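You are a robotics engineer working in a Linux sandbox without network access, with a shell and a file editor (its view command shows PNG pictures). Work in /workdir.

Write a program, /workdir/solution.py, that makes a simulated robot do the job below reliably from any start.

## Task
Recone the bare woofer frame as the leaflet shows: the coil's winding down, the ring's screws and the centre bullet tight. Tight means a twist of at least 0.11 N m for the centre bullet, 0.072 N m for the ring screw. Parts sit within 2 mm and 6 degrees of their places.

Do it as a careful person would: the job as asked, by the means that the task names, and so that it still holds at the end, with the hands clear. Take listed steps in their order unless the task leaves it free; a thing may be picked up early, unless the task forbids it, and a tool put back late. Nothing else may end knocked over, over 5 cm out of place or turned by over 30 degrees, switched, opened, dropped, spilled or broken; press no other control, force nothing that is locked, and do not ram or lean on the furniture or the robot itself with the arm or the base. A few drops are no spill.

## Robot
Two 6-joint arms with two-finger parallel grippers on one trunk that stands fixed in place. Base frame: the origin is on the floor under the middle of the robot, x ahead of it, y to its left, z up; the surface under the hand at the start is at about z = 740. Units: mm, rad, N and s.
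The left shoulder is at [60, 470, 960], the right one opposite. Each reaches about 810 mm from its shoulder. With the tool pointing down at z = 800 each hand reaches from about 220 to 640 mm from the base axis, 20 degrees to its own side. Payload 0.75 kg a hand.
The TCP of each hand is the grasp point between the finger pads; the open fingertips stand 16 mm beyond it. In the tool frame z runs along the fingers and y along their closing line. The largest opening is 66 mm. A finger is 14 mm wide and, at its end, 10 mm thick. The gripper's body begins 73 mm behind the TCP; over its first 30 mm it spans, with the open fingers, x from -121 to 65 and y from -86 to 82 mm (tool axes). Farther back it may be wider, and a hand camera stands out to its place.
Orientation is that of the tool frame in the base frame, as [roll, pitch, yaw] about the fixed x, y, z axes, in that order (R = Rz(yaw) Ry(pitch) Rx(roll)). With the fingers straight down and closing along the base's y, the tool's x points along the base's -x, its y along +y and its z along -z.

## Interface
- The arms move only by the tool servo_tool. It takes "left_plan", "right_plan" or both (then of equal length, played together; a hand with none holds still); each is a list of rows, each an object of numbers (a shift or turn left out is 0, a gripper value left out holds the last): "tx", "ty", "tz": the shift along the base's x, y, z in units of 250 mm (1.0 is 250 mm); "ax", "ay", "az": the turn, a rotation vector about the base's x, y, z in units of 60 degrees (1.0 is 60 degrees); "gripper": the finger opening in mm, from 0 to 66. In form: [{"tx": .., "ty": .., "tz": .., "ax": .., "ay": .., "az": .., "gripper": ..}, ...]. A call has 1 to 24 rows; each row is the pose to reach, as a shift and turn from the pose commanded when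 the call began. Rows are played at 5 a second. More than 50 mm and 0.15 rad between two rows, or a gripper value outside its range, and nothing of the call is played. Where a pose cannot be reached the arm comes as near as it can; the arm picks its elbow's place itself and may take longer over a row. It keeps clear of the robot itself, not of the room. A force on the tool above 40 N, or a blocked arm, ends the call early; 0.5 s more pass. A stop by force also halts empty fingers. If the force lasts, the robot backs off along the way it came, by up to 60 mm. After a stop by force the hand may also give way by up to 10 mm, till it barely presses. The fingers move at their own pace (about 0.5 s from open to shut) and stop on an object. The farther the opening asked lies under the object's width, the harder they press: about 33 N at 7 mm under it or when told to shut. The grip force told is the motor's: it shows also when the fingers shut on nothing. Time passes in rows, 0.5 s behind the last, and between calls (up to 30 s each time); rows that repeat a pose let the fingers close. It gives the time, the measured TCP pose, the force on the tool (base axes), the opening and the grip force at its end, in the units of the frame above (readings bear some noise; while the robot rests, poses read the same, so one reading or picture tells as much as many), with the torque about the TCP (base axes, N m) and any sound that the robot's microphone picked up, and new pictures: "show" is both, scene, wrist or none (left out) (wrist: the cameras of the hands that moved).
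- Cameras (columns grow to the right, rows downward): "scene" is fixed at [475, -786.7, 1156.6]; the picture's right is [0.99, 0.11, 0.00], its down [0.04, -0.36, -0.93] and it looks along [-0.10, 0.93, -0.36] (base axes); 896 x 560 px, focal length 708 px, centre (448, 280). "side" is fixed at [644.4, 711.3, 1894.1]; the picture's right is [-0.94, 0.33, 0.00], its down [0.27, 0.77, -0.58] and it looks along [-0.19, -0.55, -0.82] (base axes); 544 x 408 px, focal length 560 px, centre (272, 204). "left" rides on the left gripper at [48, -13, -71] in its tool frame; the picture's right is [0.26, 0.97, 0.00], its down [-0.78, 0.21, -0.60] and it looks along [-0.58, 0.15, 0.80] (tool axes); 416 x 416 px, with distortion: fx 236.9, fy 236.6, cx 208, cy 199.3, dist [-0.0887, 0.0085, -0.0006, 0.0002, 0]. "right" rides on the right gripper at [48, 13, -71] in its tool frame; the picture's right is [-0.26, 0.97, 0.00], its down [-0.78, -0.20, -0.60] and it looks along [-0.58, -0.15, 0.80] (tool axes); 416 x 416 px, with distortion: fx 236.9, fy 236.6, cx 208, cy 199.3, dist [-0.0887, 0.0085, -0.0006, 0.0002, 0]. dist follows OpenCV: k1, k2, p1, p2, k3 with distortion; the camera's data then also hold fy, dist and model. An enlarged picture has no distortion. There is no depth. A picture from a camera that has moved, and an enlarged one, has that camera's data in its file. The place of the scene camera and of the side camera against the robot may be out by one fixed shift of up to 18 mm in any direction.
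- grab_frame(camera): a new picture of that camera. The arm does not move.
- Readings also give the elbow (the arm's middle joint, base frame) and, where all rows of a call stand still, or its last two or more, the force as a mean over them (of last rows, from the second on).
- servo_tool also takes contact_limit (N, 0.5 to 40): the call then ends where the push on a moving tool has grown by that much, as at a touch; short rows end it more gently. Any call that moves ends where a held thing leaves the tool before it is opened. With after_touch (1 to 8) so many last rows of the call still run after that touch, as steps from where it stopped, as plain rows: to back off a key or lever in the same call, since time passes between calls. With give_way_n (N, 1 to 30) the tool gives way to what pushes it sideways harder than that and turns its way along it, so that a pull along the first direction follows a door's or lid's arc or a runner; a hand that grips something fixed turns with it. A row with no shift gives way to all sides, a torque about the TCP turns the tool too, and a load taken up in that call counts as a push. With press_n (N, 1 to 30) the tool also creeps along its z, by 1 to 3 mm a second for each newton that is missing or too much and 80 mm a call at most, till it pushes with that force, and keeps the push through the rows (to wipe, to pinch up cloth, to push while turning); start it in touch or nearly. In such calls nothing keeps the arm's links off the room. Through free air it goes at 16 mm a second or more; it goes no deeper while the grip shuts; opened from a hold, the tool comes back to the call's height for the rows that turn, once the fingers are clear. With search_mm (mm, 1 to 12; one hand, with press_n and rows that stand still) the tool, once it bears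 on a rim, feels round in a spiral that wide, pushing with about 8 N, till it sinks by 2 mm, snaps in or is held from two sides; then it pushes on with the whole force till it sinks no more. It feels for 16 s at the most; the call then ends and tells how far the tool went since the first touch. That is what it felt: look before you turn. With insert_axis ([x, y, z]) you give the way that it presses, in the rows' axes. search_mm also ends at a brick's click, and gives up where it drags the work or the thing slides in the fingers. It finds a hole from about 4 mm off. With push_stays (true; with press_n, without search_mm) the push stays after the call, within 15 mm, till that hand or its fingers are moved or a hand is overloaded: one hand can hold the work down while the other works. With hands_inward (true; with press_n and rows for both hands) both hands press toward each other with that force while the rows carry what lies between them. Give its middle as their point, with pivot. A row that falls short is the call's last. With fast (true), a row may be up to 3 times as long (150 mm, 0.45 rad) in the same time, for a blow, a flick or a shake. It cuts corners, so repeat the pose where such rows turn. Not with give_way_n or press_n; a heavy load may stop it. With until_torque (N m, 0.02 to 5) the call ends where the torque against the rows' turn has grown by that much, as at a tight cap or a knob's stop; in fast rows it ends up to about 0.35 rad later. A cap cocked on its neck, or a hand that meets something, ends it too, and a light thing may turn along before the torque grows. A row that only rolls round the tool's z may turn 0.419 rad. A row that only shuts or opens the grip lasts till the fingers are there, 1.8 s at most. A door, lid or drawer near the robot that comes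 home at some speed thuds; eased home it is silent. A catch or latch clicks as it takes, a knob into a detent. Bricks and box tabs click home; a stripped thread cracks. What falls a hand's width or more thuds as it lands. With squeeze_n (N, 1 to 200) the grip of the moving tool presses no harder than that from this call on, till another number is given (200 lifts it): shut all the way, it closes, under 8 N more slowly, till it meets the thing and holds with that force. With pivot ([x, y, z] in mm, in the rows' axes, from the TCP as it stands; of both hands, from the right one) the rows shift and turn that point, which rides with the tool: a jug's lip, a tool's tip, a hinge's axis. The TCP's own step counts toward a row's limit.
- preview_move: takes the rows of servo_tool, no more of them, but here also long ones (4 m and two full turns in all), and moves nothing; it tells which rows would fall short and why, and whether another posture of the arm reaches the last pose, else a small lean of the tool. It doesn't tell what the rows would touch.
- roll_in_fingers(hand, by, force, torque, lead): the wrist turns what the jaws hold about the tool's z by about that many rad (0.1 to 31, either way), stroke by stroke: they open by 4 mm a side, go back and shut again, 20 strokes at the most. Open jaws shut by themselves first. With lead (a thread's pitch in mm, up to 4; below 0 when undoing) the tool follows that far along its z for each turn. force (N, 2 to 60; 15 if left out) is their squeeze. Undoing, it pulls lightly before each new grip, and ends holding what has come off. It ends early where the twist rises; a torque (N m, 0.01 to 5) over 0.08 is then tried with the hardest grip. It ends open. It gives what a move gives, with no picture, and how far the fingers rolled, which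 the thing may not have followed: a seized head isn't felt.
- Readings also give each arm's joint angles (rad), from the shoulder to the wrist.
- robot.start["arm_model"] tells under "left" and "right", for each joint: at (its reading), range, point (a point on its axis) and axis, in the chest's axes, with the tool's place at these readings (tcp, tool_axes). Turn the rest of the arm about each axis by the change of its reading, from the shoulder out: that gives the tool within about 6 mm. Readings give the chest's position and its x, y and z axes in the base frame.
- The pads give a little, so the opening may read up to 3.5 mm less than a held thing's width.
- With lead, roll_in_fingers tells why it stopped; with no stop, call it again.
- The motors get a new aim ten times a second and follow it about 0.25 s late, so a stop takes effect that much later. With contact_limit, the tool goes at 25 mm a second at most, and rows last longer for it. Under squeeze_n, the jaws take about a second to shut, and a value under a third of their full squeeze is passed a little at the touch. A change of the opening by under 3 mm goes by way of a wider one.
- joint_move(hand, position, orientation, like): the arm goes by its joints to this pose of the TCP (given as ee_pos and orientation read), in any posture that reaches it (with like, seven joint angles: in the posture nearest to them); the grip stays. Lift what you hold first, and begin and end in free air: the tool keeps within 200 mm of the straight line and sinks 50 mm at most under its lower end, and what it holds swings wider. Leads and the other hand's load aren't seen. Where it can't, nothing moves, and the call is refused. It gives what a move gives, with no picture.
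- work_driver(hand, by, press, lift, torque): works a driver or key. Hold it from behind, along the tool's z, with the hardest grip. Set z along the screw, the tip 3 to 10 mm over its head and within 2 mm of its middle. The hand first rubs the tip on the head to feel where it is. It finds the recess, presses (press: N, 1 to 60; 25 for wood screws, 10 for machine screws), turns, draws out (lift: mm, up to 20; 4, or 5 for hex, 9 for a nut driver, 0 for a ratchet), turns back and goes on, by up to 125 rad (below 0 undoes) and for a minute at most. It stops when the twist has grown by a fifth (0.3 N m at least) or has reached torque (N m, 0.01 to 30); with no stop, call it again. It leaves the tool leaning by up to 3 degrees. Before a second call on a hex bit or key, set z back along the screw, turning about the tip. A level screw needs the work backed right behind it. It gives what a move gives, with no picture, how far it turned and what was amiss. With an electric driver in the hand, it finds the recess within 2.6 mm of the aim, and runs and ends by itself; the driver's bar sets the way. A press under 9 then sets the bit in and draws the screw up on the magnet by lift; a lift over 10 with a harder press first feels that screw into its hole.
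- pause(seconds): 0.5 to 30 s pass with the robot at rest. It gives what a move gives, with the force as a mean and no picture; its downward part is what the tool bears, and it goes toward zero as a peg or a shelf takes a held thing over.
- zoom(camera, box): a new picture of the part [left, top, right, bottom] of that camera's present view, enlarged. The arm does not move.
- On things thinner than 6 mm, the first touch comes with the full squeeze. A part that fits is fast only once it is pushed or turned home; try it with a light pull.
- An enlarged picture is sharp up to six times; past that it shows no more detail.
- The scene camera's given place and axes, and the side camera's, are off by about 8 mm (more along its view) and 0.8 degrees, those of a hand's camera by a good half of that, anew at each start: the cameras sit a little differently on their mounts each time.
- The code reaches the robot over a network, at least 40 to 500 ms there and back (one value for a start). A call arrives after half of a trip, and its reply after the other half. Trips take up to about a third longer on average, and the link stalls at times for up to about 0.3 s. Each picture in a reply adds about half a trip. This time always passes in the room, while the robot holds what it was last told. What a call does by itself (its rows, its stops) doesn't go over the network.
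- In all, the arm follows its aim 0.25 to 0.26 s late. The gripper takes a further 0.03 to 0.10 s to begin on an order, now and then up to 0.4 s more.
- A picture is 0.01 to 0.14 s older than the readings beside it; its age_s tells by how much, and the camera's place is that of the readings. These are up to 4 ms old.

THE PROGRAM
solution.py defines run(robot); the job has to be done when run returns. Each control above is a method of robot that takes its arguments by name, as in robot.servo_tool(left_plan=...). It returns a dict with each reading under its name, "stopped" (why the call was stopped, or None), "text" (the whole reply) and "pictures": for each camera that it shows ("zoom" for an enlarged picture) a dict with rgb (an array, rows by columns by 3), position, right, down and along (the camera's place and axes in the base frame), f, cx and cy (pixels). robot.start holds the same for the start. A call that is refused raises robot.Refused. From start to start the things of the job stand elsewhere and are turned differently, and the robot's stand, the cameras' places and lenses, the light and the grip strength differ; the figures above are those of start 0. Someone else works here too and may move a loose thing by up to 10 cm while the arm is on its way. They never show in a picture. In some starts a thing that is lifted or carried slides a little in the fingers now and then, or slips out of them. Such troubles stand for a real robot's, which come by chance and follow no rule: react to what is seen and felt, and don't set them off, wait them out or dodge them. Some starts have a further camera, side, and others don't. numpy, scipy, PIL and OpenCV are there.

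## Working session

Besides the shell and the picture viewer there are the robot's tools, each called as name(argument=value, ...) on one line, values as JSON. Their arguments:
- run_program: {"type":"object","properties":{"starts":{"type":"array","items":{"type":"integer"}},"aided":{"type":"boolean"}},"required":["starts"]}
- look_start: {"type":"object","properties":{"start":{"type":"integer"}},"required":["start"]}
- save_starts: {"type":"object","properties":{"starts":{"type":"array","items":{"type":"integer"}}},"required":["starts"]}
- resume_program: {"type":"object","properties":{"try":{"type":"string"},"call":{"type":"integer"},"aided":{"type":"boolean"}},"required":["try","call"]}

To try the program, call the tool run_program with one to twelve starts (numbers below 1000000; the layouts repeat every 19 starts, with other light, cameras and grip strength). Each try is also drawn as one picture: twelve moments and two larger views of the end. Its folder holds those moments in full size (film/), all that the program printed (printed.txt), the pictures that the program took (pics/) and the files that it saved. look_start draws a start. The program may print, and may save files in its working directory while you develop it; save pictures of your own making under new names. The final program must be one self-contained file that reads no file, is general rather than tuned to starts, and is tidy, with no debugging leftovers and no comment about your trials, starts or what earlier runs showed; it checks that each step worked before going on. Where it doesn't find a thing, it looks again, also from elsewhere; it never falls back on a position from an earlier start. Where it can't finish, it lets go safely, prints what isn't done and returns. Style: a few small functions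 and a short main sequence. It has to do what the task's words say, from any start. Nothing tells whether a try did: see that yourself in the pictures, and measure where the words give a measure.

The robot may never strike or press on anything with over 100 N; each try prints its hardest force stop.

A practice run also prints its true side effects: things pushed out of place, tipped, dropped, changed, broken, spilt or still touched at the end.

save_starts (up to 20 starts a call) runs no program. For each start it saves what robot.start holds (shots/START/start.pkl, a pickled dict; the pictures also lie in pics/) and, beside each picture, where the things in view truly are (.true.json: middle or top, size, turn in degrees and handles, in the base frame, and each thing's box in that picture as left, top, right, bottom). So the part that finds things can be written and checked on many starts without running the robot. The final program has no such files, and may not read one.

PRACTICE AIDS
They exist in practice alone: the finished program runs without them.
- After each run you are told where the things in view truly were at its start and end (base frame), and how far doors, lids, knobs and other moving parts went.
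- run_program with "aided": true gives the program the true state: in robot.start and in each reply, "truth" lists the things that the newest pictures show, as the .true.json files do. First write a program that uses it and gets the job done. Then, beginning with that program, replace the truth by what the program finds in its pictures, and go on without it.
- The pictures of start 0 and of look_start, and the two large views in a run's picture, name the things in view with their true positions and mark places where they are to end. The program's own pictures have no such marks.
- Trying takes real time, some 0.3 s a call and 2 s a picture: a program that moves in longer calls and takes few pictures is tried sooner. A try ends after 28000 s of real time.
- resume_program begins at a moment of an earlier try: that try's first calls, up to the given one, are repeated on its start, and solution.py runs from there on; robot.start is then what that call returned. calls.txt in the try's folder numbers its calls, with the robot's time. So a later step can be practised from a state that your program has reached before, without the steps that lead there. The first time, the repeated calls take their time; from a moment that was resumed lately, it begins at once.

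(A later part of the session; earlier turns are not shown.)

```bash
cd /workdir && ls && wc -l src/*.py && cat src/a_geometry.py src/b_arm.py src/c_parts.py
```

```text
__pycache__
build.sh
dev
mont.py
pics
runs
shots
solution.py
src
src_026
src_028
src_029
start0
v
   87 src/a_geometry.py
  182 src/b_arm.py
  145 src/c_parts.py
  131 src/d_vision.py
  144 src/e_finding.py
  169 src/f_planning.py
   69 src/g_calibrate.py
  115 src/h_survey.py
  232 src/i_handling.py
   54 src/z_main.py
 1328 total
"""Recone the woofer: coil, spider, cone, clamp ring, four screws, centre bullet.

The arms' readings are off by millimetres and degrees, so each arm is first calibrated on the woofer
frame with its hand camera. Parts are located, on the bench and in the fingers, by fitting their outlines.
Lengths are in mm; poses are 4 x 4 matrices in the base frame.
"""
from contextlib import suppress
from dataclasses import dataclass
from itertools import combinations, islice, product, zip_longest

import cv2
import numpy as np
from scipy.optimize import least_squares, linear_sum_assignment
from scipy.spatial.transform import Rotation

BENCH = 740.0
RIM = 805.0
TALLEST = 970.0
UP = np.array([0.0, 0.0, 1.0])
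CHANCE = np.random.default_rng(0)
inv, norm = np.linalg.inv, np.linalg.norm


class Trouble(Exception):
    """A step could not be done."""


# ---------------------------------------------------------------- geometry

def turn(vector):
    return cv2.Rodrigues(np.array(vector, float))[0]


def turn_vector(rotation):
    return Rotation.from_matrix(rotation).as_rotvec()


def about_y(angle):
    return turn([0, angle, 0])


def about_z(angle):
    return turn([0, 0, angle])


def pose(position=(0, 0, 0), rotation=None):
    matrix = np.eye(4)
    matrix[:3, 3] = position
    if rotation is not None:
        matrix[:3, :3] = rotation
    return matrix


def nudged(matrix, step):
    """The pose shifted by step[:3] and turned about its own origin by step[3:], both in the outer axes."""
    return pose(matrix[:3, 3] + step[:3], turn(step[3:]) @ matrix[:3, :3])


def shifted(matrix, shift):
    return pose(matrix[:3, 3] + shift, matrix[:3, :3])


def gap(start, end):
    """The step that nudges one pose onto another."""
    return np.r_[end[:3, 3] - start[:3, 3], turn_vector(end[:3, :3] @ start[:3, :3].T)]


def placed(matrix, points):
    return np.asarray(points, float) @ matrix[:3, :3].T + matrix[:3, 3]


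def heading(vector):
    return np.arctan2(vector[1], vector[0])


def level(angle):
    return np.stack([np.cos(angle), np.sin(angle), np.zeros_like(angle)], -1)


def wrapped(angle, period=2 * np.pi):
    return (angle + period / 2) % period - period / 2


def hand_down(yaw, tilt=0.0):
    """Fingers down, leaning by tilt about their closing line so that they point toward yaw."""
    return about_z(yaw) @ about_y(np.pi - tilt)


# ---------------------------------------------------------------- arms

UPPER_ARM, UPPER_ARM_BEND, FOREARM, HAND = 305.85, 0.196, 300.0, 199.8
REACH = 597.0
JOINT_GIVE = np.array([4.0, 7.5, 5.0, 25.0, 13.0, 0.0]) / 1000  # rad of lag for each N m
LEAD_UP = np.array([1.5, 8.0, 5.0, 2.0, 4.0, 2.0]) / 1000  # lag at which friction lets a joint go
LEAD_DOWN = np.array([1.5, 22.0, 5.0, 2.0, 4.0, 2.0]) / 1000
EASE = np.array([0, -30.5, -6.5, 0, 0, 0]) / 1000  # how far the command is ahead where friction bears none of the arm's weight
TIP = np.array([3.3, 0, 16])  # the middle of the fingers' ends
ROW_UNITS = np.repeat([250, np.pi / 3], 3)
DEGREE = np.pi / 180
ERROR_SPREAD = np.r_[np.array([1, 1, 1, 3, 3, 3]) * DEGREE, [4.0] * 3, [0.5 * DEGREE] * 2, [4.0] * 3, [0.5 * DEGREE] * 3]


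def forward(q):
    """The tool's pose, seen from the shoulder, at these six joint angles."""
    waist, pitch = about_z(q[0]), q[1] + q[2]
    wrist = waist @ (UPPER_ARM * about_y(q[1] + UPPER_ARM_BEND)[:, 2] + FOREARM * about_y(pitch)[:, 2])
    rotation = waist @ about_y(pitch) @ about_z(q[3]) @ about_y(q[4]) @ about_z(q[5])
    return pose(wrist + HAND * rotation[:, 2], rotation)


def backward(tool):
    """The joint angles, elbow up, for a tool pose seen from the shoulder."""
    wrist = tool[:3, 3] - HAND * tool[:3, 2]
    span = min(norm(wrist), UPPER_ARM + FOREARM - 1e-3)
    bend = np.arccos((span ** 2 - UPPER_ARM ** 2 - FOREARM ** 2) / (2 * UPPER_ARM * FOREARM))
    upper = np.arctan2(norm(wrist[:2]), wrist[2]) - np.arctan2(FOREARM * np.sin(bend), UPPER_ARM + FOREARM * np.cos(bend))
    rest = (about_z(heading(wrist)) @ about_y(upper + bend)).T @ tool[:3, :3]
    return np.array([heading(wrist), upper - UPPER_ARM_BEND, bend + UPPER_ARM_BEND, heading(rest[:, 2]),
                     np.arccos(np.clip(rest[2, 2], -1, 1)), np.arctan2(rest[2, 1], -rest[2, 0])])


def jacobian(q):
    return np.array([gap(forward(q), forward(q + step)) for step in np.eye(6) * 1e-5]).T / 1e-5


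def lead(travel):
    """How far the command must run ahead of joints that are to travel this way."""
    return np.where(travel > 0, LEAD_UP, LEAD_DOWN) * np.clip(travel / 0.004, -1, 1)


def camera_pose(picture):
    axes = np.array([picture["right"], picture["down"], picture["along"]]).T
    return pose(picture["position"], Rotation.from_matrix(axes).as_matrix())


class Arm:
    """One arm. Its poses are true ones: the readings, corrected by the calibrated errors."""

    def __init__(self, robot, name):
        self.robot, self.name = robot, name
        self.side = 1 if name == "left" else -1
        self.shoulder = np.array(robot.start["arm_model"][name]["point"][1]) + robot.start["chest position"]
        self.error = np.zeros(len(ERROR_SPREAD))
        self.load, self.sightings, self.resting = None, [], False
        self.lens = robot.start["pictures"][name]
        self.note(robot.start)
        self.command = forward(self.q)
        self.mount = inv(shifted(forward(self.q), self.shoulder)) @ camera_pose(self.lens)

    def note(self, reply):
        rotation = Rotation.from_euler("xyz", reply[self.name + "_orientation"]).as_matrix()
        self.q = backward(pose(reply[self.name + "_ee_pos"] - self.shoulder, rotation))
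        self.opening, self.angles = reply[self.name + "_gripper_width"], list(reply[self.name + "_joint angles"])
        self.reply, self.force = reply, np.array(reply[self.name + "_wrist_force"])
        moment = reply[self.name + "_moment"] - np.cross(HAND * rotation[:, 2], self.force) / 1000
        self.lag = -JOINT_GIVE * (jacobian(self.q).T @ np.r_[self.force / 1000, moment])
        return reply

    def base(self, error):
        return pose(self.shoulder + error[6:9], turn([error[9], error[10], 0]))

    def tool(self, q=None, error=None):
        q, error = self.q if q is None else q, self.error if error is None else error
        return self.base(error) @ forward(q + error[:6])

    def eye(self, error=None):
        """The hand camera's pose in the tool frame."""
        return nudged(self.mount, (self.error if error is None else error)[11:])

    def joints(self, tool):
        return backward(inv(self.base(self.error)) @ tool) - self.error[:6]

    def span(self, tool):
        """How far the wrist is from the shoulder at this pose."""
        return norm(tool[:3, 3] - HAND * tool[:3, 2] - self.shoulder - self.error[6:9])

    def awkwardness(self, tool):
        """Small where the arm is at ease in this pose, and infinite where it is out of reach."""
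        if not 200 < self.span(tool) < REACH:
            return np.inf
        q = self.joints(tool)
        if abs(q[3]) > 1.6 or not 0.3 < q[4] < 2.1 or abs(q[5]) > 2.85:
            return np.inf
        return 0.03 * abs(q[3]) + 0.015 * abs(q[5]) + 0.3 * max(0, (self.span(tool) - 555) / 30) ** 2

    def play(self, steps, gripper=None, **options):
        """Plays rows given as steps, in mm and rad, from the present command."""
        rows = [dict(zip(("tx", "ty", "tz", "ax", "ay", "az"), map(float, step / ROW_UNITS))) for step in steps]
        if gripper is not None:
            rows = [dict(row, gripper=float(gripper)) for row in rows]
        reply = self.note(self.robot.servo_tool(**{self.name + "_plan": rows}, **options))
        self.command = nudged(self.command, steps[-1])
        if self.load and self.opening < 0.35 * self.load.shape.width:
            lost, self.load = self.load, None
            raise Trouble(f"the {lost.shape.name} slipped out of the fingers")
        return reply

    def order(self, command, like):
        """Commands a pose outright, as the arm reads it. Only from here to the next stop is the command known exactly."""
        position, angles = command[:3, 3] + self.shoulder, Rotation.from_matrix(command[:3, :3]).as_euler("xyz")
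        self.note(self.robot.joint_move(hand=self.name, position=position.tolist(), orientation=angles.tolist(), like=like))
        self.command = command

    def follow(self, path, **options):
        """Plays a path of joint angles, leading each joint so that friction does not bend it."""
        for first in range(0, len(path), 22):
            part, command = [self.q] + path[first:first + 22], forward(self.q + self.lag)
            steps = [gap(command, forward(b + lead((b - a) * len(path)))) for a, b in zip(part, part[1:])]
            if self.play([steps[0] / 2] + steps + steps[-1:], **options)["stopped"]:
                return False
        return True

    def line(self, goal, pace=25.0, start=None):
        start = self.tool() if start is None else start
        step = gap(start, goal)
        count = int(max(norm(step[:3]) / pace, norm(step[3:]) / 0.09)) + 1
        return [self.joints(nudged(start, step * (i + 1) / count)) for i in range(count)]

    def arc(self, goal, start=None):
        start, end = self.q if start is None else self.joints(start), self.joints(goal)
        poses = [forward(q) for q in np.linspace(start, end, 9)]
        steps = np.array([gap(a, b) for a, b in zip(poses, poses[1:])])
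        count = int(8 * max(norm(steps[:, :3], axis=1).max() / 28, norm(steps[:, 3:], axis=1).max() / 0.11)) + 1
        return list(np.linspace(start, end, count + 1)[1:])

    def move(self, goal, pace=25.0, **options):
        return self.follow(self.line(goal, pace), **options)

    def travel(self, step, joints):
        """How far these joints must turn to make a small step."""
        weights, travel = np.array([1, 1, 0.5, 15, 15, 15]), np.zeros(6)
        effect = jacobian(self.q + self.error[:6])[:, joints]
        travel[joints] = np.linalg.lstsq(effect * weights[:, None], step * weights, rcond=None)[0]
        return travel

    def correct(self, goal, sink, gain=0.5):
        """One step toward a pose, going down by sink. The elbow stays and the shoulder never turns back, for their friction."""
        miss = gap(self.tool(), goal) * [gain, gain, 0, 0.3, 0.3, 0.3] - np.r_[sink * UP, 0, 0, 0]
        travel = self.travel(miss, [0, 1, 3, 4, 5])
        step = jacobian(self.q) @ (travel if sink > 0 and travel[1] > 0 else self.travel(miss, [0, 3, 4, 5]))
        self.play([step / 2, step])

    def glide(self, goal, tolerance=0.5, tries=14):
        """Homes in on a pose from above."""
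        for count in range(tries):
            miss = gap(self.tool(), goal)
            if norm(miss[:2]) < tolerance + 0.1 * max(0, count - 6) and miss[2] > -0.6:
                break
            self.correct(goal, -0.5 * miss[2] * (miss[2] < -0.6))
        return gap(self.tool(), goal)

    def hover(self, goal):
        """Homes in on a near pose by waist and wrist. The shoulder is only urged toward its height, so that a touch bends nothing."""
        for count in range(4):
            miss = gap(self.tool(), goal)
            if count and norm(miss[:2]) < 0.7 and miss[2] > -3:
                break
            travel = np.clip(self.travel(miss * [1, 1, 0, 1, 1, 1], [0, 3, 4, 5]), -0.03, 0.03)
            aim = self.q + travel + EASE * (0.3 + self.span(goal) / 760)
            aim[1:3] += np.clip(-0.006 * miss[2], -0.011, 0.023), self.joints(goal)[2] - self.q[2]
            led, eased = (gap(self.command, forward(aim + share * lead(travel))) for share in (1, 0))
            self.play([led, led, eased])

    def relax(self):
        """Stops pushing: the command goes to where the arm is."""
        self.follow([self.q])

    def grip(self, opening, **options):
        return self.play([np.zeros(6)] * 2, gripper=opening, **options)


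# ---------------------------------------------------------------- the parts

# Edge colours are mixes of red, green and blue that rise where an outline is crossed outward.
BRIGHTER = np.array([1, 1, 1]) / 3
GREENER = np.array([-1, 1, 0.0])
BLUER = np.array([-0.5, -0.5, 1])
NEAR, FAR, ALL = 1, -1, 0

# Tones are greenness, blueness and brightness against the bench's: their middles and their spreads.
BARE = (0, 0, 0), (0.07, 0.07, 0.7)
BLACK = (-0.16, 0.07, -0.85), (0.12, 0.12, 0.5)
RED = (-1.07, -0.5, -0.3), (0.35, 0.3, 1)
YELLOW = (-0.38, -0.97, -0.5), (0.2, 0.3, 1)
AMBER = (-0.47, -0.68, -0.5), (0.15, 0.22, 0.8)
WOOD = (-0.39, -0.45, -0.05), (0.12, 0.15, 0.5)
STEEL = (-0.14, 0.05, 0), (0.08, 0.07, 0.7)
PAPER = (-0.17, 0, 0.25), (0.08, 0.1, 0.4)


def silhouette(body, eye, spacing):
    """Points round a convex turned body as seen from eye, and the outward normals of the planes of sight there."""
    rims = np.vstack([radius * level(np.linspace(0, 2 * np.pi, 32, endpoint=False)) + z * UP for radius, z in body])
    axes = np.linalg.svd([rims.mean(axis=0) - eye])[2]
    seen = (rims - eye) @ axes.T
    corners = rims[cv2.convexHull(np.float32(seen[:, 1:] / seen[:, :1]), returnPoints=False)[:, 0]]
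    sides = np.roll(corners, -1, axis=0) - corners
    ends = np.cumsum(norm(sides @ axes[1:].T, axis=1))
    along = np.interp(np.arange(0, ends[-1], spacing), np.r_[0, ends], np.arange(len(ends) + 1))
    which = along.astype(int)
    points = corners[which] + (along - which)[:, None] * sides[which]
    normals = np.cross(points - eye, sides[which])
    return points, normals * np.sign(normals @ (eye - rims.mean(axis=0)))[:, None]


@dataclass(eq=False)
class Shape:
    """A turned part, with its origin under its middle. Heights in the woofer count from the frame's foot."""
    name: str
    radius: float
    height: float
    mark: tuple  # its tone, and the height and the two radii at which that shows from above
    circles: list = ()  # edges: radius, z, side that shows, colour, and a middle if off the axis
    bodies: list = ()  # convex bodies whose silhouettes show, the upper first, each as its corners (radius, z)
    holes: tuple = ()  # how many there are on the hole circle, their height and the colour that stands out there
    stands: float = 0  # how high over the bench it waits
    leans: float = 0  # and how far from level
    lies: float = 0  # the tilt at which it lies if it can fall over
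    slant: float = 0.55  # how far the hand may lean in the woofer
    grip_height: float = 0  # where the fingers end on it
    width: float = 0  # how wide it is there
    entry: float = 0  # the height of its bottom where it first meets the woofer
    seat: float = 0  # where it comes to rest
    drop: float = -3  # how high over that the fingers stop lowering it
    home: float = 0  # and, if it has a thread, where it is tight
    thread: float = 0  # the angle that takes it there
    sunk: float = 0  # how much of it the woofer then hides
    turn_height: float = 0  # where in the woofer the fingers end as they begin to turn it
    torque: float = 0  # the twist that it must hold against, over and above the wrist's friction of about 0.13 N m
    pace: float = 0  # the angle of a row in trying that
    cinch: float = 0  # and the angle by which it is then turned on

    def hull(self):
        rim = self.radius * level(np.linspace(0, 2 * np.pi, 16, endpoint=False))
        return np.vstack([rim, rim + self.height * UP])

    def resting(self, spot, headings):
        """The poses in which it can stand or lie over a spot."""
        yield pose(spot)
        for angle in np.linspace(0, 2 * np.pi, headings * bool(self.lies), endpoint=False):
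            lowest = (np.vstack(self.bodies) @ [-np.sin(self.lies), np.cos(self.lies)]).min()
            yield pose(spot - self.height / 2 * level(angle) - lowest * UP, about_z(angle) @ about_y(self.lies))

    def outline(self, eye, lowest=0):
        """Points on the edges seen from eye, the outward normals of the planes of sight there, and their colours."""
        points, normals, colours = [np.zeros((0, 3))], [np.zeros((0, 3))], []
        for radius, z, side, colour, *middle in self.circles:
            outward = level(np.linspace(0, 2 * np.pi, int(16 + 2 * radius), endpoint=False))
            spots = radius * outward + z * UP + sum(middle)
            across = np.cross(np.cross(UP, outward), eye - spots) * np.sign(eye[2] - z)
            seen = side * np.sum(outward * (eye - spots), axis=1) * (eye[2] - z) >= 0 if side else np.full(len(spots), eye[2] > z)
            points += [spots[seen]]
            normals += [across[seen]]
            colours += [colour] * seen.sum()
        for body in self.bodies:
            spots, across = silhouette(body, eye, self.radius / 8)
            seen = ((spots - eye) @ normals[-1].T > 0).any(axis=1) | (body is self.bodies[0])
            points += [spots[seen]]
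            normals += [across[seen]]
            colours += [GREENER] * seen.sum()
        shown = np.vstack(points)[:, 2] >= lowest
        return np.vstack(points)[shown], np.vstack(normals)[shown], np.array(colours)[shown]


HOLE_CIRCLE = 68.0
HOLES = HOLE_CIRCLE * level(np.pi / 4 * np.arange(8))
INSERTS = HOLES[::2]
FRAME = Shape("frame", 75, 72, (BLACK, 65, 63, 74),
              [(74.7, 65, FAR, BRIGHTER), (74.7, 54, NEAR, BRIGHTER)]
              + [(4.66, 65, ALL, -BRIGHTER, spot) for spot in INSERTS] + [(3.26, 65, ALL, BRIGHTER, spot) for spot in INSERTS],
              holes=(4, 65, -BLUER))
COIL = Shape("coil", 14.5, 40, (AMBER, 39, 11, 15),
             [(12.4, 40, ALL, BRIGHTER)], [[(14.3, 0.5), (14.3, 40)]],
             lies=1.571, slant=0.6, grip_height=27, width=28.6, entry=26, seat=12, sunk=15)
SPIDER = Shape("spider", 29, 8, (YELLOW, 4, 16, 28),
               [(28.6, 2, FAR, BLUER), (28.7, 0.3, NEAR, BLUER), (18.5, 8, ALL, -BRIGHTER), (15, 8, ALL, BRIGHTER)],
               stands=10, slant=0.45, grip_height=3.3, width=37, entry=52, seat=34)
CONE = Shape("cone", 61.5, 28, (BLACK, 20, 28, 60),
             [(61.2, 22, FAR, BRIGHTER), (61.2, 19.5, NEAR, BRIGHTER), (21, 28, ALL, -BRIGHTER), (18.5, 28, ALL, BRIGHTER)],
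             stands=4, leans=0.2, slant=0.45, grip_height=17, width=42, entry=52, seat=42, sunk=23)
RING = Shape("ring", 75, 8, (RED, 6, 60, 74),
             [(74.8, 7.6, FAR, GREENER), (74.8, 0, NEAR, GREENER), (58.6, 7.6, NEAR, -GREENER), (58.6, 0, FAR, -GREENER)]
             + [(3.3, 7.6, NEAR, BRIGHTER, spot) for spot in HOLES],
             holes=(8, 7.6, -BRIGHTER), grip_height=1.5, width=16.2, entry=72, seat=65, drop=2.5)
RINGED_FRAME = Shape("frame", 75, 78, (RED, 72, 60, 74), [(radius, z + 65, *rest) for radius, z, *rest in RING.circles],
                     holes=(8, 72.6, -BRIGHTER))
SCREW = Shape("screw", 4.4, 18, (STEEL, 15, 0, 4.5), bodies=[[(4.4, 13.9), (4.4, 17.4), (3.6, 18)], [(2, 0), (2.4, 0.4), (2.4, 14)]],
              lies=1.42, slant=1.1, grip_height=13, width=8.6, entry=73, seat=64, home=59, thread=38.2, sunk=13,
              turn_height=75.5, torque=0.03, pace=0.4, cinch=2.4)
BULLET = Shape("bullet", 11.5, 74, (STEEL, 64, 0, 10), bodies=[[(11.5, 0), (11.5, 59), (10, 65), (6.2, 70.5), (2, 74)]],
               lies=1.571, slant=0.9, grip_height=48, width=23, entry=52, seat=30, home=26, thread=25, sunk=46,
               turn_height=80, torque=0.06, pace=0.06, cinch=0.12)


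class Part:
    """A thing of the job, where it was last seen, and how much of it is hidden from below."""

    def __init__(self, shape, at, sunk=0):
        self.shape, self.at, self.sunk, self.turned = shape, at, sunk, 0.0

    def middle(self):
        return placed(self.at, self.shape.height / 2 * UP)

    def hull(self):
        return placed(self.at, self.shape.hull())

    def post(self):
        """The upright cylinder (x, y, radius, top) that holds it."""
        return (*self.middle()[:2], norm((self.hull() - self.middle())[:, :2], axis=1).max(), self.hull()[:, 2].max())

    def like_poses(self):
        """Its pose, turned about its axis in the ways that make no difference."""
        count = self.shape.holes[0] if self.shape.holes else 36 if abs(self.at[2, 2]) > 0.9 else 2
        return [self.at @ pose(rotation=about_z(2 * np.pi * i / count)) for i in range(count)]
```

```bash
cd /workdir && cat src/d_vision.py src/e_finding.py
```

```text
# ---------------------------------------------------------------- seeing

FINGER = np.array([[-2.3, 0, 16.3], [8.8, 0, 16.3], [8.8, 2, 16.3], [-25, 5, -60], [-25, 60, -60], [20, 7.5, -42], [20, 30, -42]])


def finger_points(opening, side):
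    return (FINGER + [0, opening / 2, 0]) * [1, side, 1]


def lens_pixel(arm, point):
    """Where a point shows in the hand camera's own, distorted picture, and how far ahead of it the point lies."""
    seen = placed(inv(arm.tool() @ arm.eye()), point)
    flat = seen[:2] / seen[2]
    square, (k1, k2) = flat @ flat, arm.lens["dist"][:2]
    return flat * (1 + k1 * square + k2 * square ** 2) * arm.lens["f"] + [arm.lens["cx"], arm.lens["cy"]], seen[2]


class View:
    """An enlarged picture from a hand camera, in log colours, with the fingers blanked out."""

    def __init__(self, arm, box):
        picture = arm.robot.zoom(camera=arm.name, box=[float(edge) for edge in box])["pictures"]["zoom"]
        self.arm, self.f, self.middle = arm, picture["f"], np.array([picture["cx"], picture["cy"]]) - 0.5
        self.q = backward(shifted(camera_pose(picture) @ inv(arm.mount), -arm.shoulder))
        self.rgb = picture["rgb"]
        self.colours = np.log(cv2.GaussianBlur(picture["rgb"].astype(np.float32), (0, 0), 0.7) + 10)
        green = self.colours[(abs(self.colours @ GREENER - 0.2) < 0.14) & (self.colours @ BLUER > -0.2)]
        self.bench = np.median(green, axis=0) if len(green) else np.full(3, np.nan)
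        for side in (-1, 1):
            self.blank(placed(arm.tool(self.q), finger_points(arm.opening, side)))

    def blank(self, points):
        cv2.fillConvexPoly(self.colours, cv2.convexHull(self.pixels(points).round().astype(np.int32)), (np.nan,) * 3)

    def camera(self, error=None):
        return self.arm.tool(self.q, error) @ self.arm.eye(error)

    def pixels(self, points, camera=None):
        seen = placed(inv(self.camera() if camera is None else camera), points)
        return seen[..., :2] / np.maximum(seen[..., 2:], 1) * self.f + self.middle

    def shows(self, part):
        pixels = self.pixels(part.hull())
        return (pixels.max(axis=0) > 0).all() and (pixels.min(axis=0) < len(self.rgb)).all()

    def sample(self, pixels):
        x, y = pixels.astype(np.float32).transpose(2, 0, 1)
        return cv2.remap(self.colours, x, y, cv2.INTER_LINEAR, borderValue=(np.nan,) * 3)


def look(arm, point, radius):
    """A view of a ball of this radius round a point, from where the hand is."""
    size = len(arm.lens["rgb"])
    pixel, depth = lens_pixel(arm, point)
    half = np.clip(radius * arm.lens["f"] / depth, size / 12, size / 2)
    pixel = np.clip(pixel, half, size - half)
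    return View(arm, np.r_[pixel - half, pixel + half])


def eyed(arm, part, margin=6):
    return look(arm, part.middle(), np.hypot(part.shape.radius, part.shape.height / 2) + margin)


def agreed(rises, normals):
    """Where, on its line across the outline, each edge lies at the one shift of the picture that suits most of them."""
    middle = (rises.shape[1] - 1) / 2
    shifts = np.mgrid[-middle:middle:41j, -middle:middle:41j].reshape(2, -1)
    places = np.rint(middle + normals @ shifts[:, norm(shifts, axis=0) <= middle]).astype(int)
    votes = np.take_along_axis(np.minimum(rises, 0.3), places, axis=1).sum(axis=0)
    return places[:, votes.argmax()]


class Edges:
    """The edges found in a view within reach (mm) of a part's outline, expected at a pose. On steel, any change of colour counts."""

    def __init__(self, view, part, at, reach):
        self.view, self.camera = view, view.camera()
        camera = inv(at) @ self.camera
        points, normals, colours = part.shape.outline(camera[:3, 3], part.sunk)
        normals = (normals @ camera[:3, :3])[:, :2]
        normals /= norm(normals, axis=1, keepdims=True)
        self.pixel = max(np.median(placed(inv(camera), points)[:, 2]), 20) / view.f
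        self.blur = max(1.0, 0.15 / self.pixel)
        count = int(max(reach / self.pixel / self.blur, 1.5) * 2) + 2
        steps = np.arange(-count, count + 1) * self.blur / 2
        expected = view.pixels(placed(at, points))
        shades = np.exp(view.sample(expected[:, None] + steps[:, None] * normals[:, None]))
        shades /= np.nansum(shades, axis=1, keepdims=True) / np.maximum(np.isfinite(shades).sum(axis=1, keepdims=True), 1)
        visible = np.isfinite(shades[:, count - 3:count + 4]).all(axis=(1, 2))
        changes = np.nan_to_num(shades[:, 3:] + shades[:, 2:-1] - shades[:, 1:-2] - shades[:, :-3])
        rises = likely = np.einsum("nsc,nc->ns", changes, colours)
        if part.shape.mark[0] is STEEL:
            rises = 3 * norm(changes, axis=2)
            likely = rises * (abs(np.arange(rises.shape[1]) - agreed(rises, normals)[:, None]) < 4)
        best = 1 + likely[:, 1:-1].argmax(axis=1)
        before, peak, after = (rises[np.arange(len(best)), best + i] for i in (-1, 0, 1))
        offsets = steps[best] + self.blur * (0.75 + (before - after) / np.minimum(before - 2 * peak + after, -1e-6) / 4)
        good = visible & (peak > 0.12) & (peak >= before) & (peak >= after)
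        self.points, self.normals, self.visible = points[good], normals[good], visible.sum()
        self.found = (expected + offsets[:, None] * normals)[good]

    def misses(self, at, error=None):
        pixels = self.view.pixels(placed(at, self.points), self.camera if error is None else self.view.camera(error))
        return np.sum((pixels - self.found) * self.normals, axis=1) / self.blur


def tamed(misses, scale):
    """Residuals in which strays count for little."""
    return np.sign(misses) * np.sqrt(np.log1p((misses / scale) ** 2))


def refit(part, views, spread, reaches=(4, 2, 1, 0.5), least=0.4, axes=np.eye(3)):
    """Moves a part, free by spread along and about the axes, to suit the views; returns the share of its outline found, or 0."""
    def at(free):
        return nudged(part.at, np.kron(np.eye(2), axes) @ (free * spread))

    def misses(free):
        tried = at(free)
        return np.concatenate([free] + [tamed(e.misses(tried), max(0.5, reach / e.pixel / e.blur / 4)) for e in edges])

    views, free = [view for view in views if view.shows(part)], np.zeros(6)
    for reach in reaches:
        edges = [Edges(view, part, at(free), reach) for view in views]
        free = least_squares(misses, free, max_nfev=8, ftol=1e-3).x
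    share = sum(np.sum(abs(e.misses(at(free))) < max(1, 0.3 / e.pixel / e.blur)) for e in edges) / max(sum(e.visible for e in edges), 30)
    if share < least:
        return 0.0
    part.at = at(free)
    return share


# ---------------------------------------------------------------- finding

CELL = 1.5
PLAN = np.stack(np.meshgrid(np.arange(200, 700, CELL), np.arange(-560, 500, CELL), [0.0], indexing="ij"), -1)[:, :, 0]


def known_mean(layers):
    count = np.isfinite(layers).sum(axis=0)
    return np.where(count, np.nansum(layers, axis=0) / np.maximum(count, 1), np.nan)


def tone_plan(views, tone, height):
    """How well a plan of the bench, drawn at this height over it, shows a tone in the mean of the views."""
    plans = []
    for view in views:
        tones = (view.colours - view.bench) @ np.array([GREENER, BLUER, BRIGHTER]).T
        likeness = np.exp(-np.sum(((tones - tone[0]) / tone[1]) ** 2, axis=2)).astype(np.float32)
        axes = np.array([[0, CELL, 0], [CELL, 0, 0], PLAN[0, 0] + (BENCH + height) * UP - view.camera()[:3, 3]]).T
        lens = np.array([[view.f, 0, view.middle[0]], [0, view.f, view.middle[1]], [0, 0, 1]])
        plans.append(cv2.warpPerspective(likeness, lens @ view.camera()[:3, :3].T @ axes, PLAN.shape[1::-1],
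                                         flags=cv2.INTER_LINEAR | cv2.WARP_INVERSE_MAP, borderValue=np.nan))
    return known_mean(plans)


def ring_mean(plan, inner, outer):
    """The mean of a plan on a ring round each point, where enough of it is seen."""
    line = np.arange(-int(outer / CELL), int(outer / CELL) + 1) * CELL
    radii = np.hypot(line[:, None], line[None])
    kernel = ((radii >= inner) & (radii <= outer)).astype(np.float32)
    seen, total = (cv2.filter2D(layer.astype(np.float32), -1, kernel, borderType=cv2.BORDER_CONSTANT)
                   for layer in (np.isfinite(plan), np.nan_to_num(plan)))
    return np.where(seen > 0.35 * kernel.sum(), total / np.maximum(seen, 1), np.nan)


def spots(views, shape, fallen=False):
    """Places on the bare bench where the shape's mark shows, the likeliest first."""
    tone, height, inner, outer = shape.mark
    height, clear = height + shape.stands, outer + 4
    if fallen:
        height, inner, clear = min(shape.mark[1], shape.radius), inner * (not shape.lies), max(outer, shape.height / 2) + 4
    plan = tone_plan(views, tone, height)
    score = ring_mean(plan, inner, outer) - 1.5 * np.nan_to_num(ring_mean(plan, clear, clear + 6))
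    score = np.nan_to_num(score) * (ring_mean(tone_plan(views, BARE, height), clear, clear + 21) > (0.15 if fallen else 0.25))
    while score.max() > (0.17 if tone is STEEL and not fallen else 0.08):
        spot = PLAN.reshape(-1, 3)[score.argmax()]
        yield spot + BENCH * UP
        score[norm(PLAN - spot, axis=2) < clear + 6] = 0


def hole_angle(part, views):
    """How far the part's holes are turned from where its pose has them."""
    count, z, colour = part.shape.holes
    angles = np.radians(np.arange(360))
    points = placed(part.at, (HOLE_CIRCLE + np.arange(-4, 5))[:, None, None] * level(angles) + z * UP)
    shades = np.vstack([view.sample(view.pixels(points)) @ colour for view in views])
    folded = np.nan_to_num(known_mean((shades - np.nanmedian(shades)).reshape(-1, 360 // count)))
    return wrapped(angles[np.argmax(sum(np.roll(folded, shift) for shift in range(-3, 4)))], 2 * np.pi / count)


def settle(part, views, loose=0.0):
    """Fits a part that is only roughly placed; loose frees its height and tilt. Returns the share of its outline found."""
    leans, widest = part.shape.leans + loose, part.shape.radius / 2
    spread = [4, 4, 30 * leans, leans, leans, 0.1 * (part.at[2, 2] < 0.9)]
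    refit(part, views, spread, np.minimum((10, 6, 4, 2), widest), least=0.1)
    if part.shape.holes:
        part.at, spread[5] = part.at @ pose(rotation=about_z(hole_angle(part, views))), 0.03
    return refit(part, views, spread, np.minimum((3, 2, 1, 0.5), widest))


def find(shape, views, count=1, yaw=0.0, loose=0.0):
    """Up to count upright parts of this shape. Those of steel are too faint to fit from afar."""
    parts = []
    for spot in islice(spots(views, shape), count + 3):
        part = Part(shape, pose(spot + shape.stands * UP, about_z(yaw)))
        if len(parts) < count and (shape.mark[0] is STEEL or settle(part, views, loose)):
            parts.append(part)
    return parts


def slide(part, views):
    """Shifts a part sideways to where its outline crosses the most edges, and returns how marked these are."""
    step = max(part.shape.radius, part.shape.height) / 20
    shifts, marked = step * np.mgrid[-15:16, -15:16, 0:1].reshape(3, -1).T, 0
    for view in views:
        camera = inv(part.at) @ view.camera()
        points, normals, _ = part.shape.outline(camera[:3, 3], part.sunk)
        points, normals = placed(part.at, points) + shifts[:, None], normals @ part.at[:3, :3].T
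        normals *= step / norm(normals, axis=1, keepdims=True)
        change = view.sample(view.pixels(points + normals)) - view.sample(view.pixels(points - normals))
        marked += np.minimum(np.nan_to_num(norm(change, axis=2) + 3 * abs(change @ GREENER)), 0.5).mean(axis=1)
    part.at = shifted(part.at, shifts[marked.argmax()])
    return marked.max()


def upend(part, views):
    """Turns the coil's pose end over end, and says so, if its red winding shows at the top."""
    redder = 0
    for view in views:
        camera = placed(inv(part.at), view.camera()[:3, 3])
        side = 14.3 * level(heading(camera) + np.linspace(-0.6, 0.6, 9)) + np.array([6, 34])[:, None, None] * UP
        ends = np.median(view.sample(view.pixels(placed(part.at, side))) @ GREENER, axis=1)
        redder += np.nan_to_num(ends[0] - ends[1]) * max(0, norm(camera[:2]) - 20) / norm(camera)
    if redder > 0.02:
        part.at = part.at @ pose(COIL.height * UP, about_y(np.pi))
    return redder > 0.02


def recognise(shape, poses, views, sunk=0):
    """The part that the views show in about one of these poses, if they show one."""
    guesses = sorted((Part(shape, at, sunk) for at in poses), key=lambda part: -slide(part, views))[:4]
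    shares = [settle(part, views, 0.03 if shape.lies else 0.1) for part in guesses]
    if max(shares) < 0.5:
        return None
    part = guesses[np.argmax(shares)]
    if shape is COIL:
        upend(part, views)
    return part


def find_drivers(views):
    """The screwdrivers and the wooden block they stand in, as upright cylinders."""
    wood = np.nan_to_num(tone_plan(views, WOOD, 58))
    score = cv2.blur(wood, (131, 53)) - cv2.blur(wood, (161, 83))
    row, column = np.unravel_index(score.argmax(), score.shape)
    if score.max() < 0.1:
        return []
    across = np.pad(wood[row:row + 50, max(column - 60, 0):column + 60].mean(axis=1), (0, 3))
    x, y, _ = PLAN[row, column] + [CELL * np.argmax(across[:-3] - across[3:]) - 42, 0, 0]
    return [(x, y + 44, 32, 967), (x, y - 43, 20, 938)] + [(x, y + along, 38, 798) for along in np.linspace(-70, 70, 5)]


def find_leaflet(views):
    """The foot of the leaning leaflet, as x over y."""
    paper = cv2.blur(np.nan_to_num(tone_plan(views, PAPER, 0)), (25, 5)) * (PLAN[..., 0] > 570) > 0.45
    foot = np.where(paper.any(axis=0), PLAN[paper.argmax(axis=0), 0, 0], 900.0)
    return PLAN[0, :, 1], cv2.erode(foot[None], np.ones((1, 33), np.uint8))[0]


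def find_free_spots(views):
    """Places in the middle of the bench with nothing near them."""
    bare = np.nan_to_num(ring_mean(tone_plan(views, BARE, 0), 0, 45))[60:190:25, 180:570:25]
    return PLAN[60:190:25, 180:570:25][bare > 0.8 * bare.max()] + BENCH * UP
```

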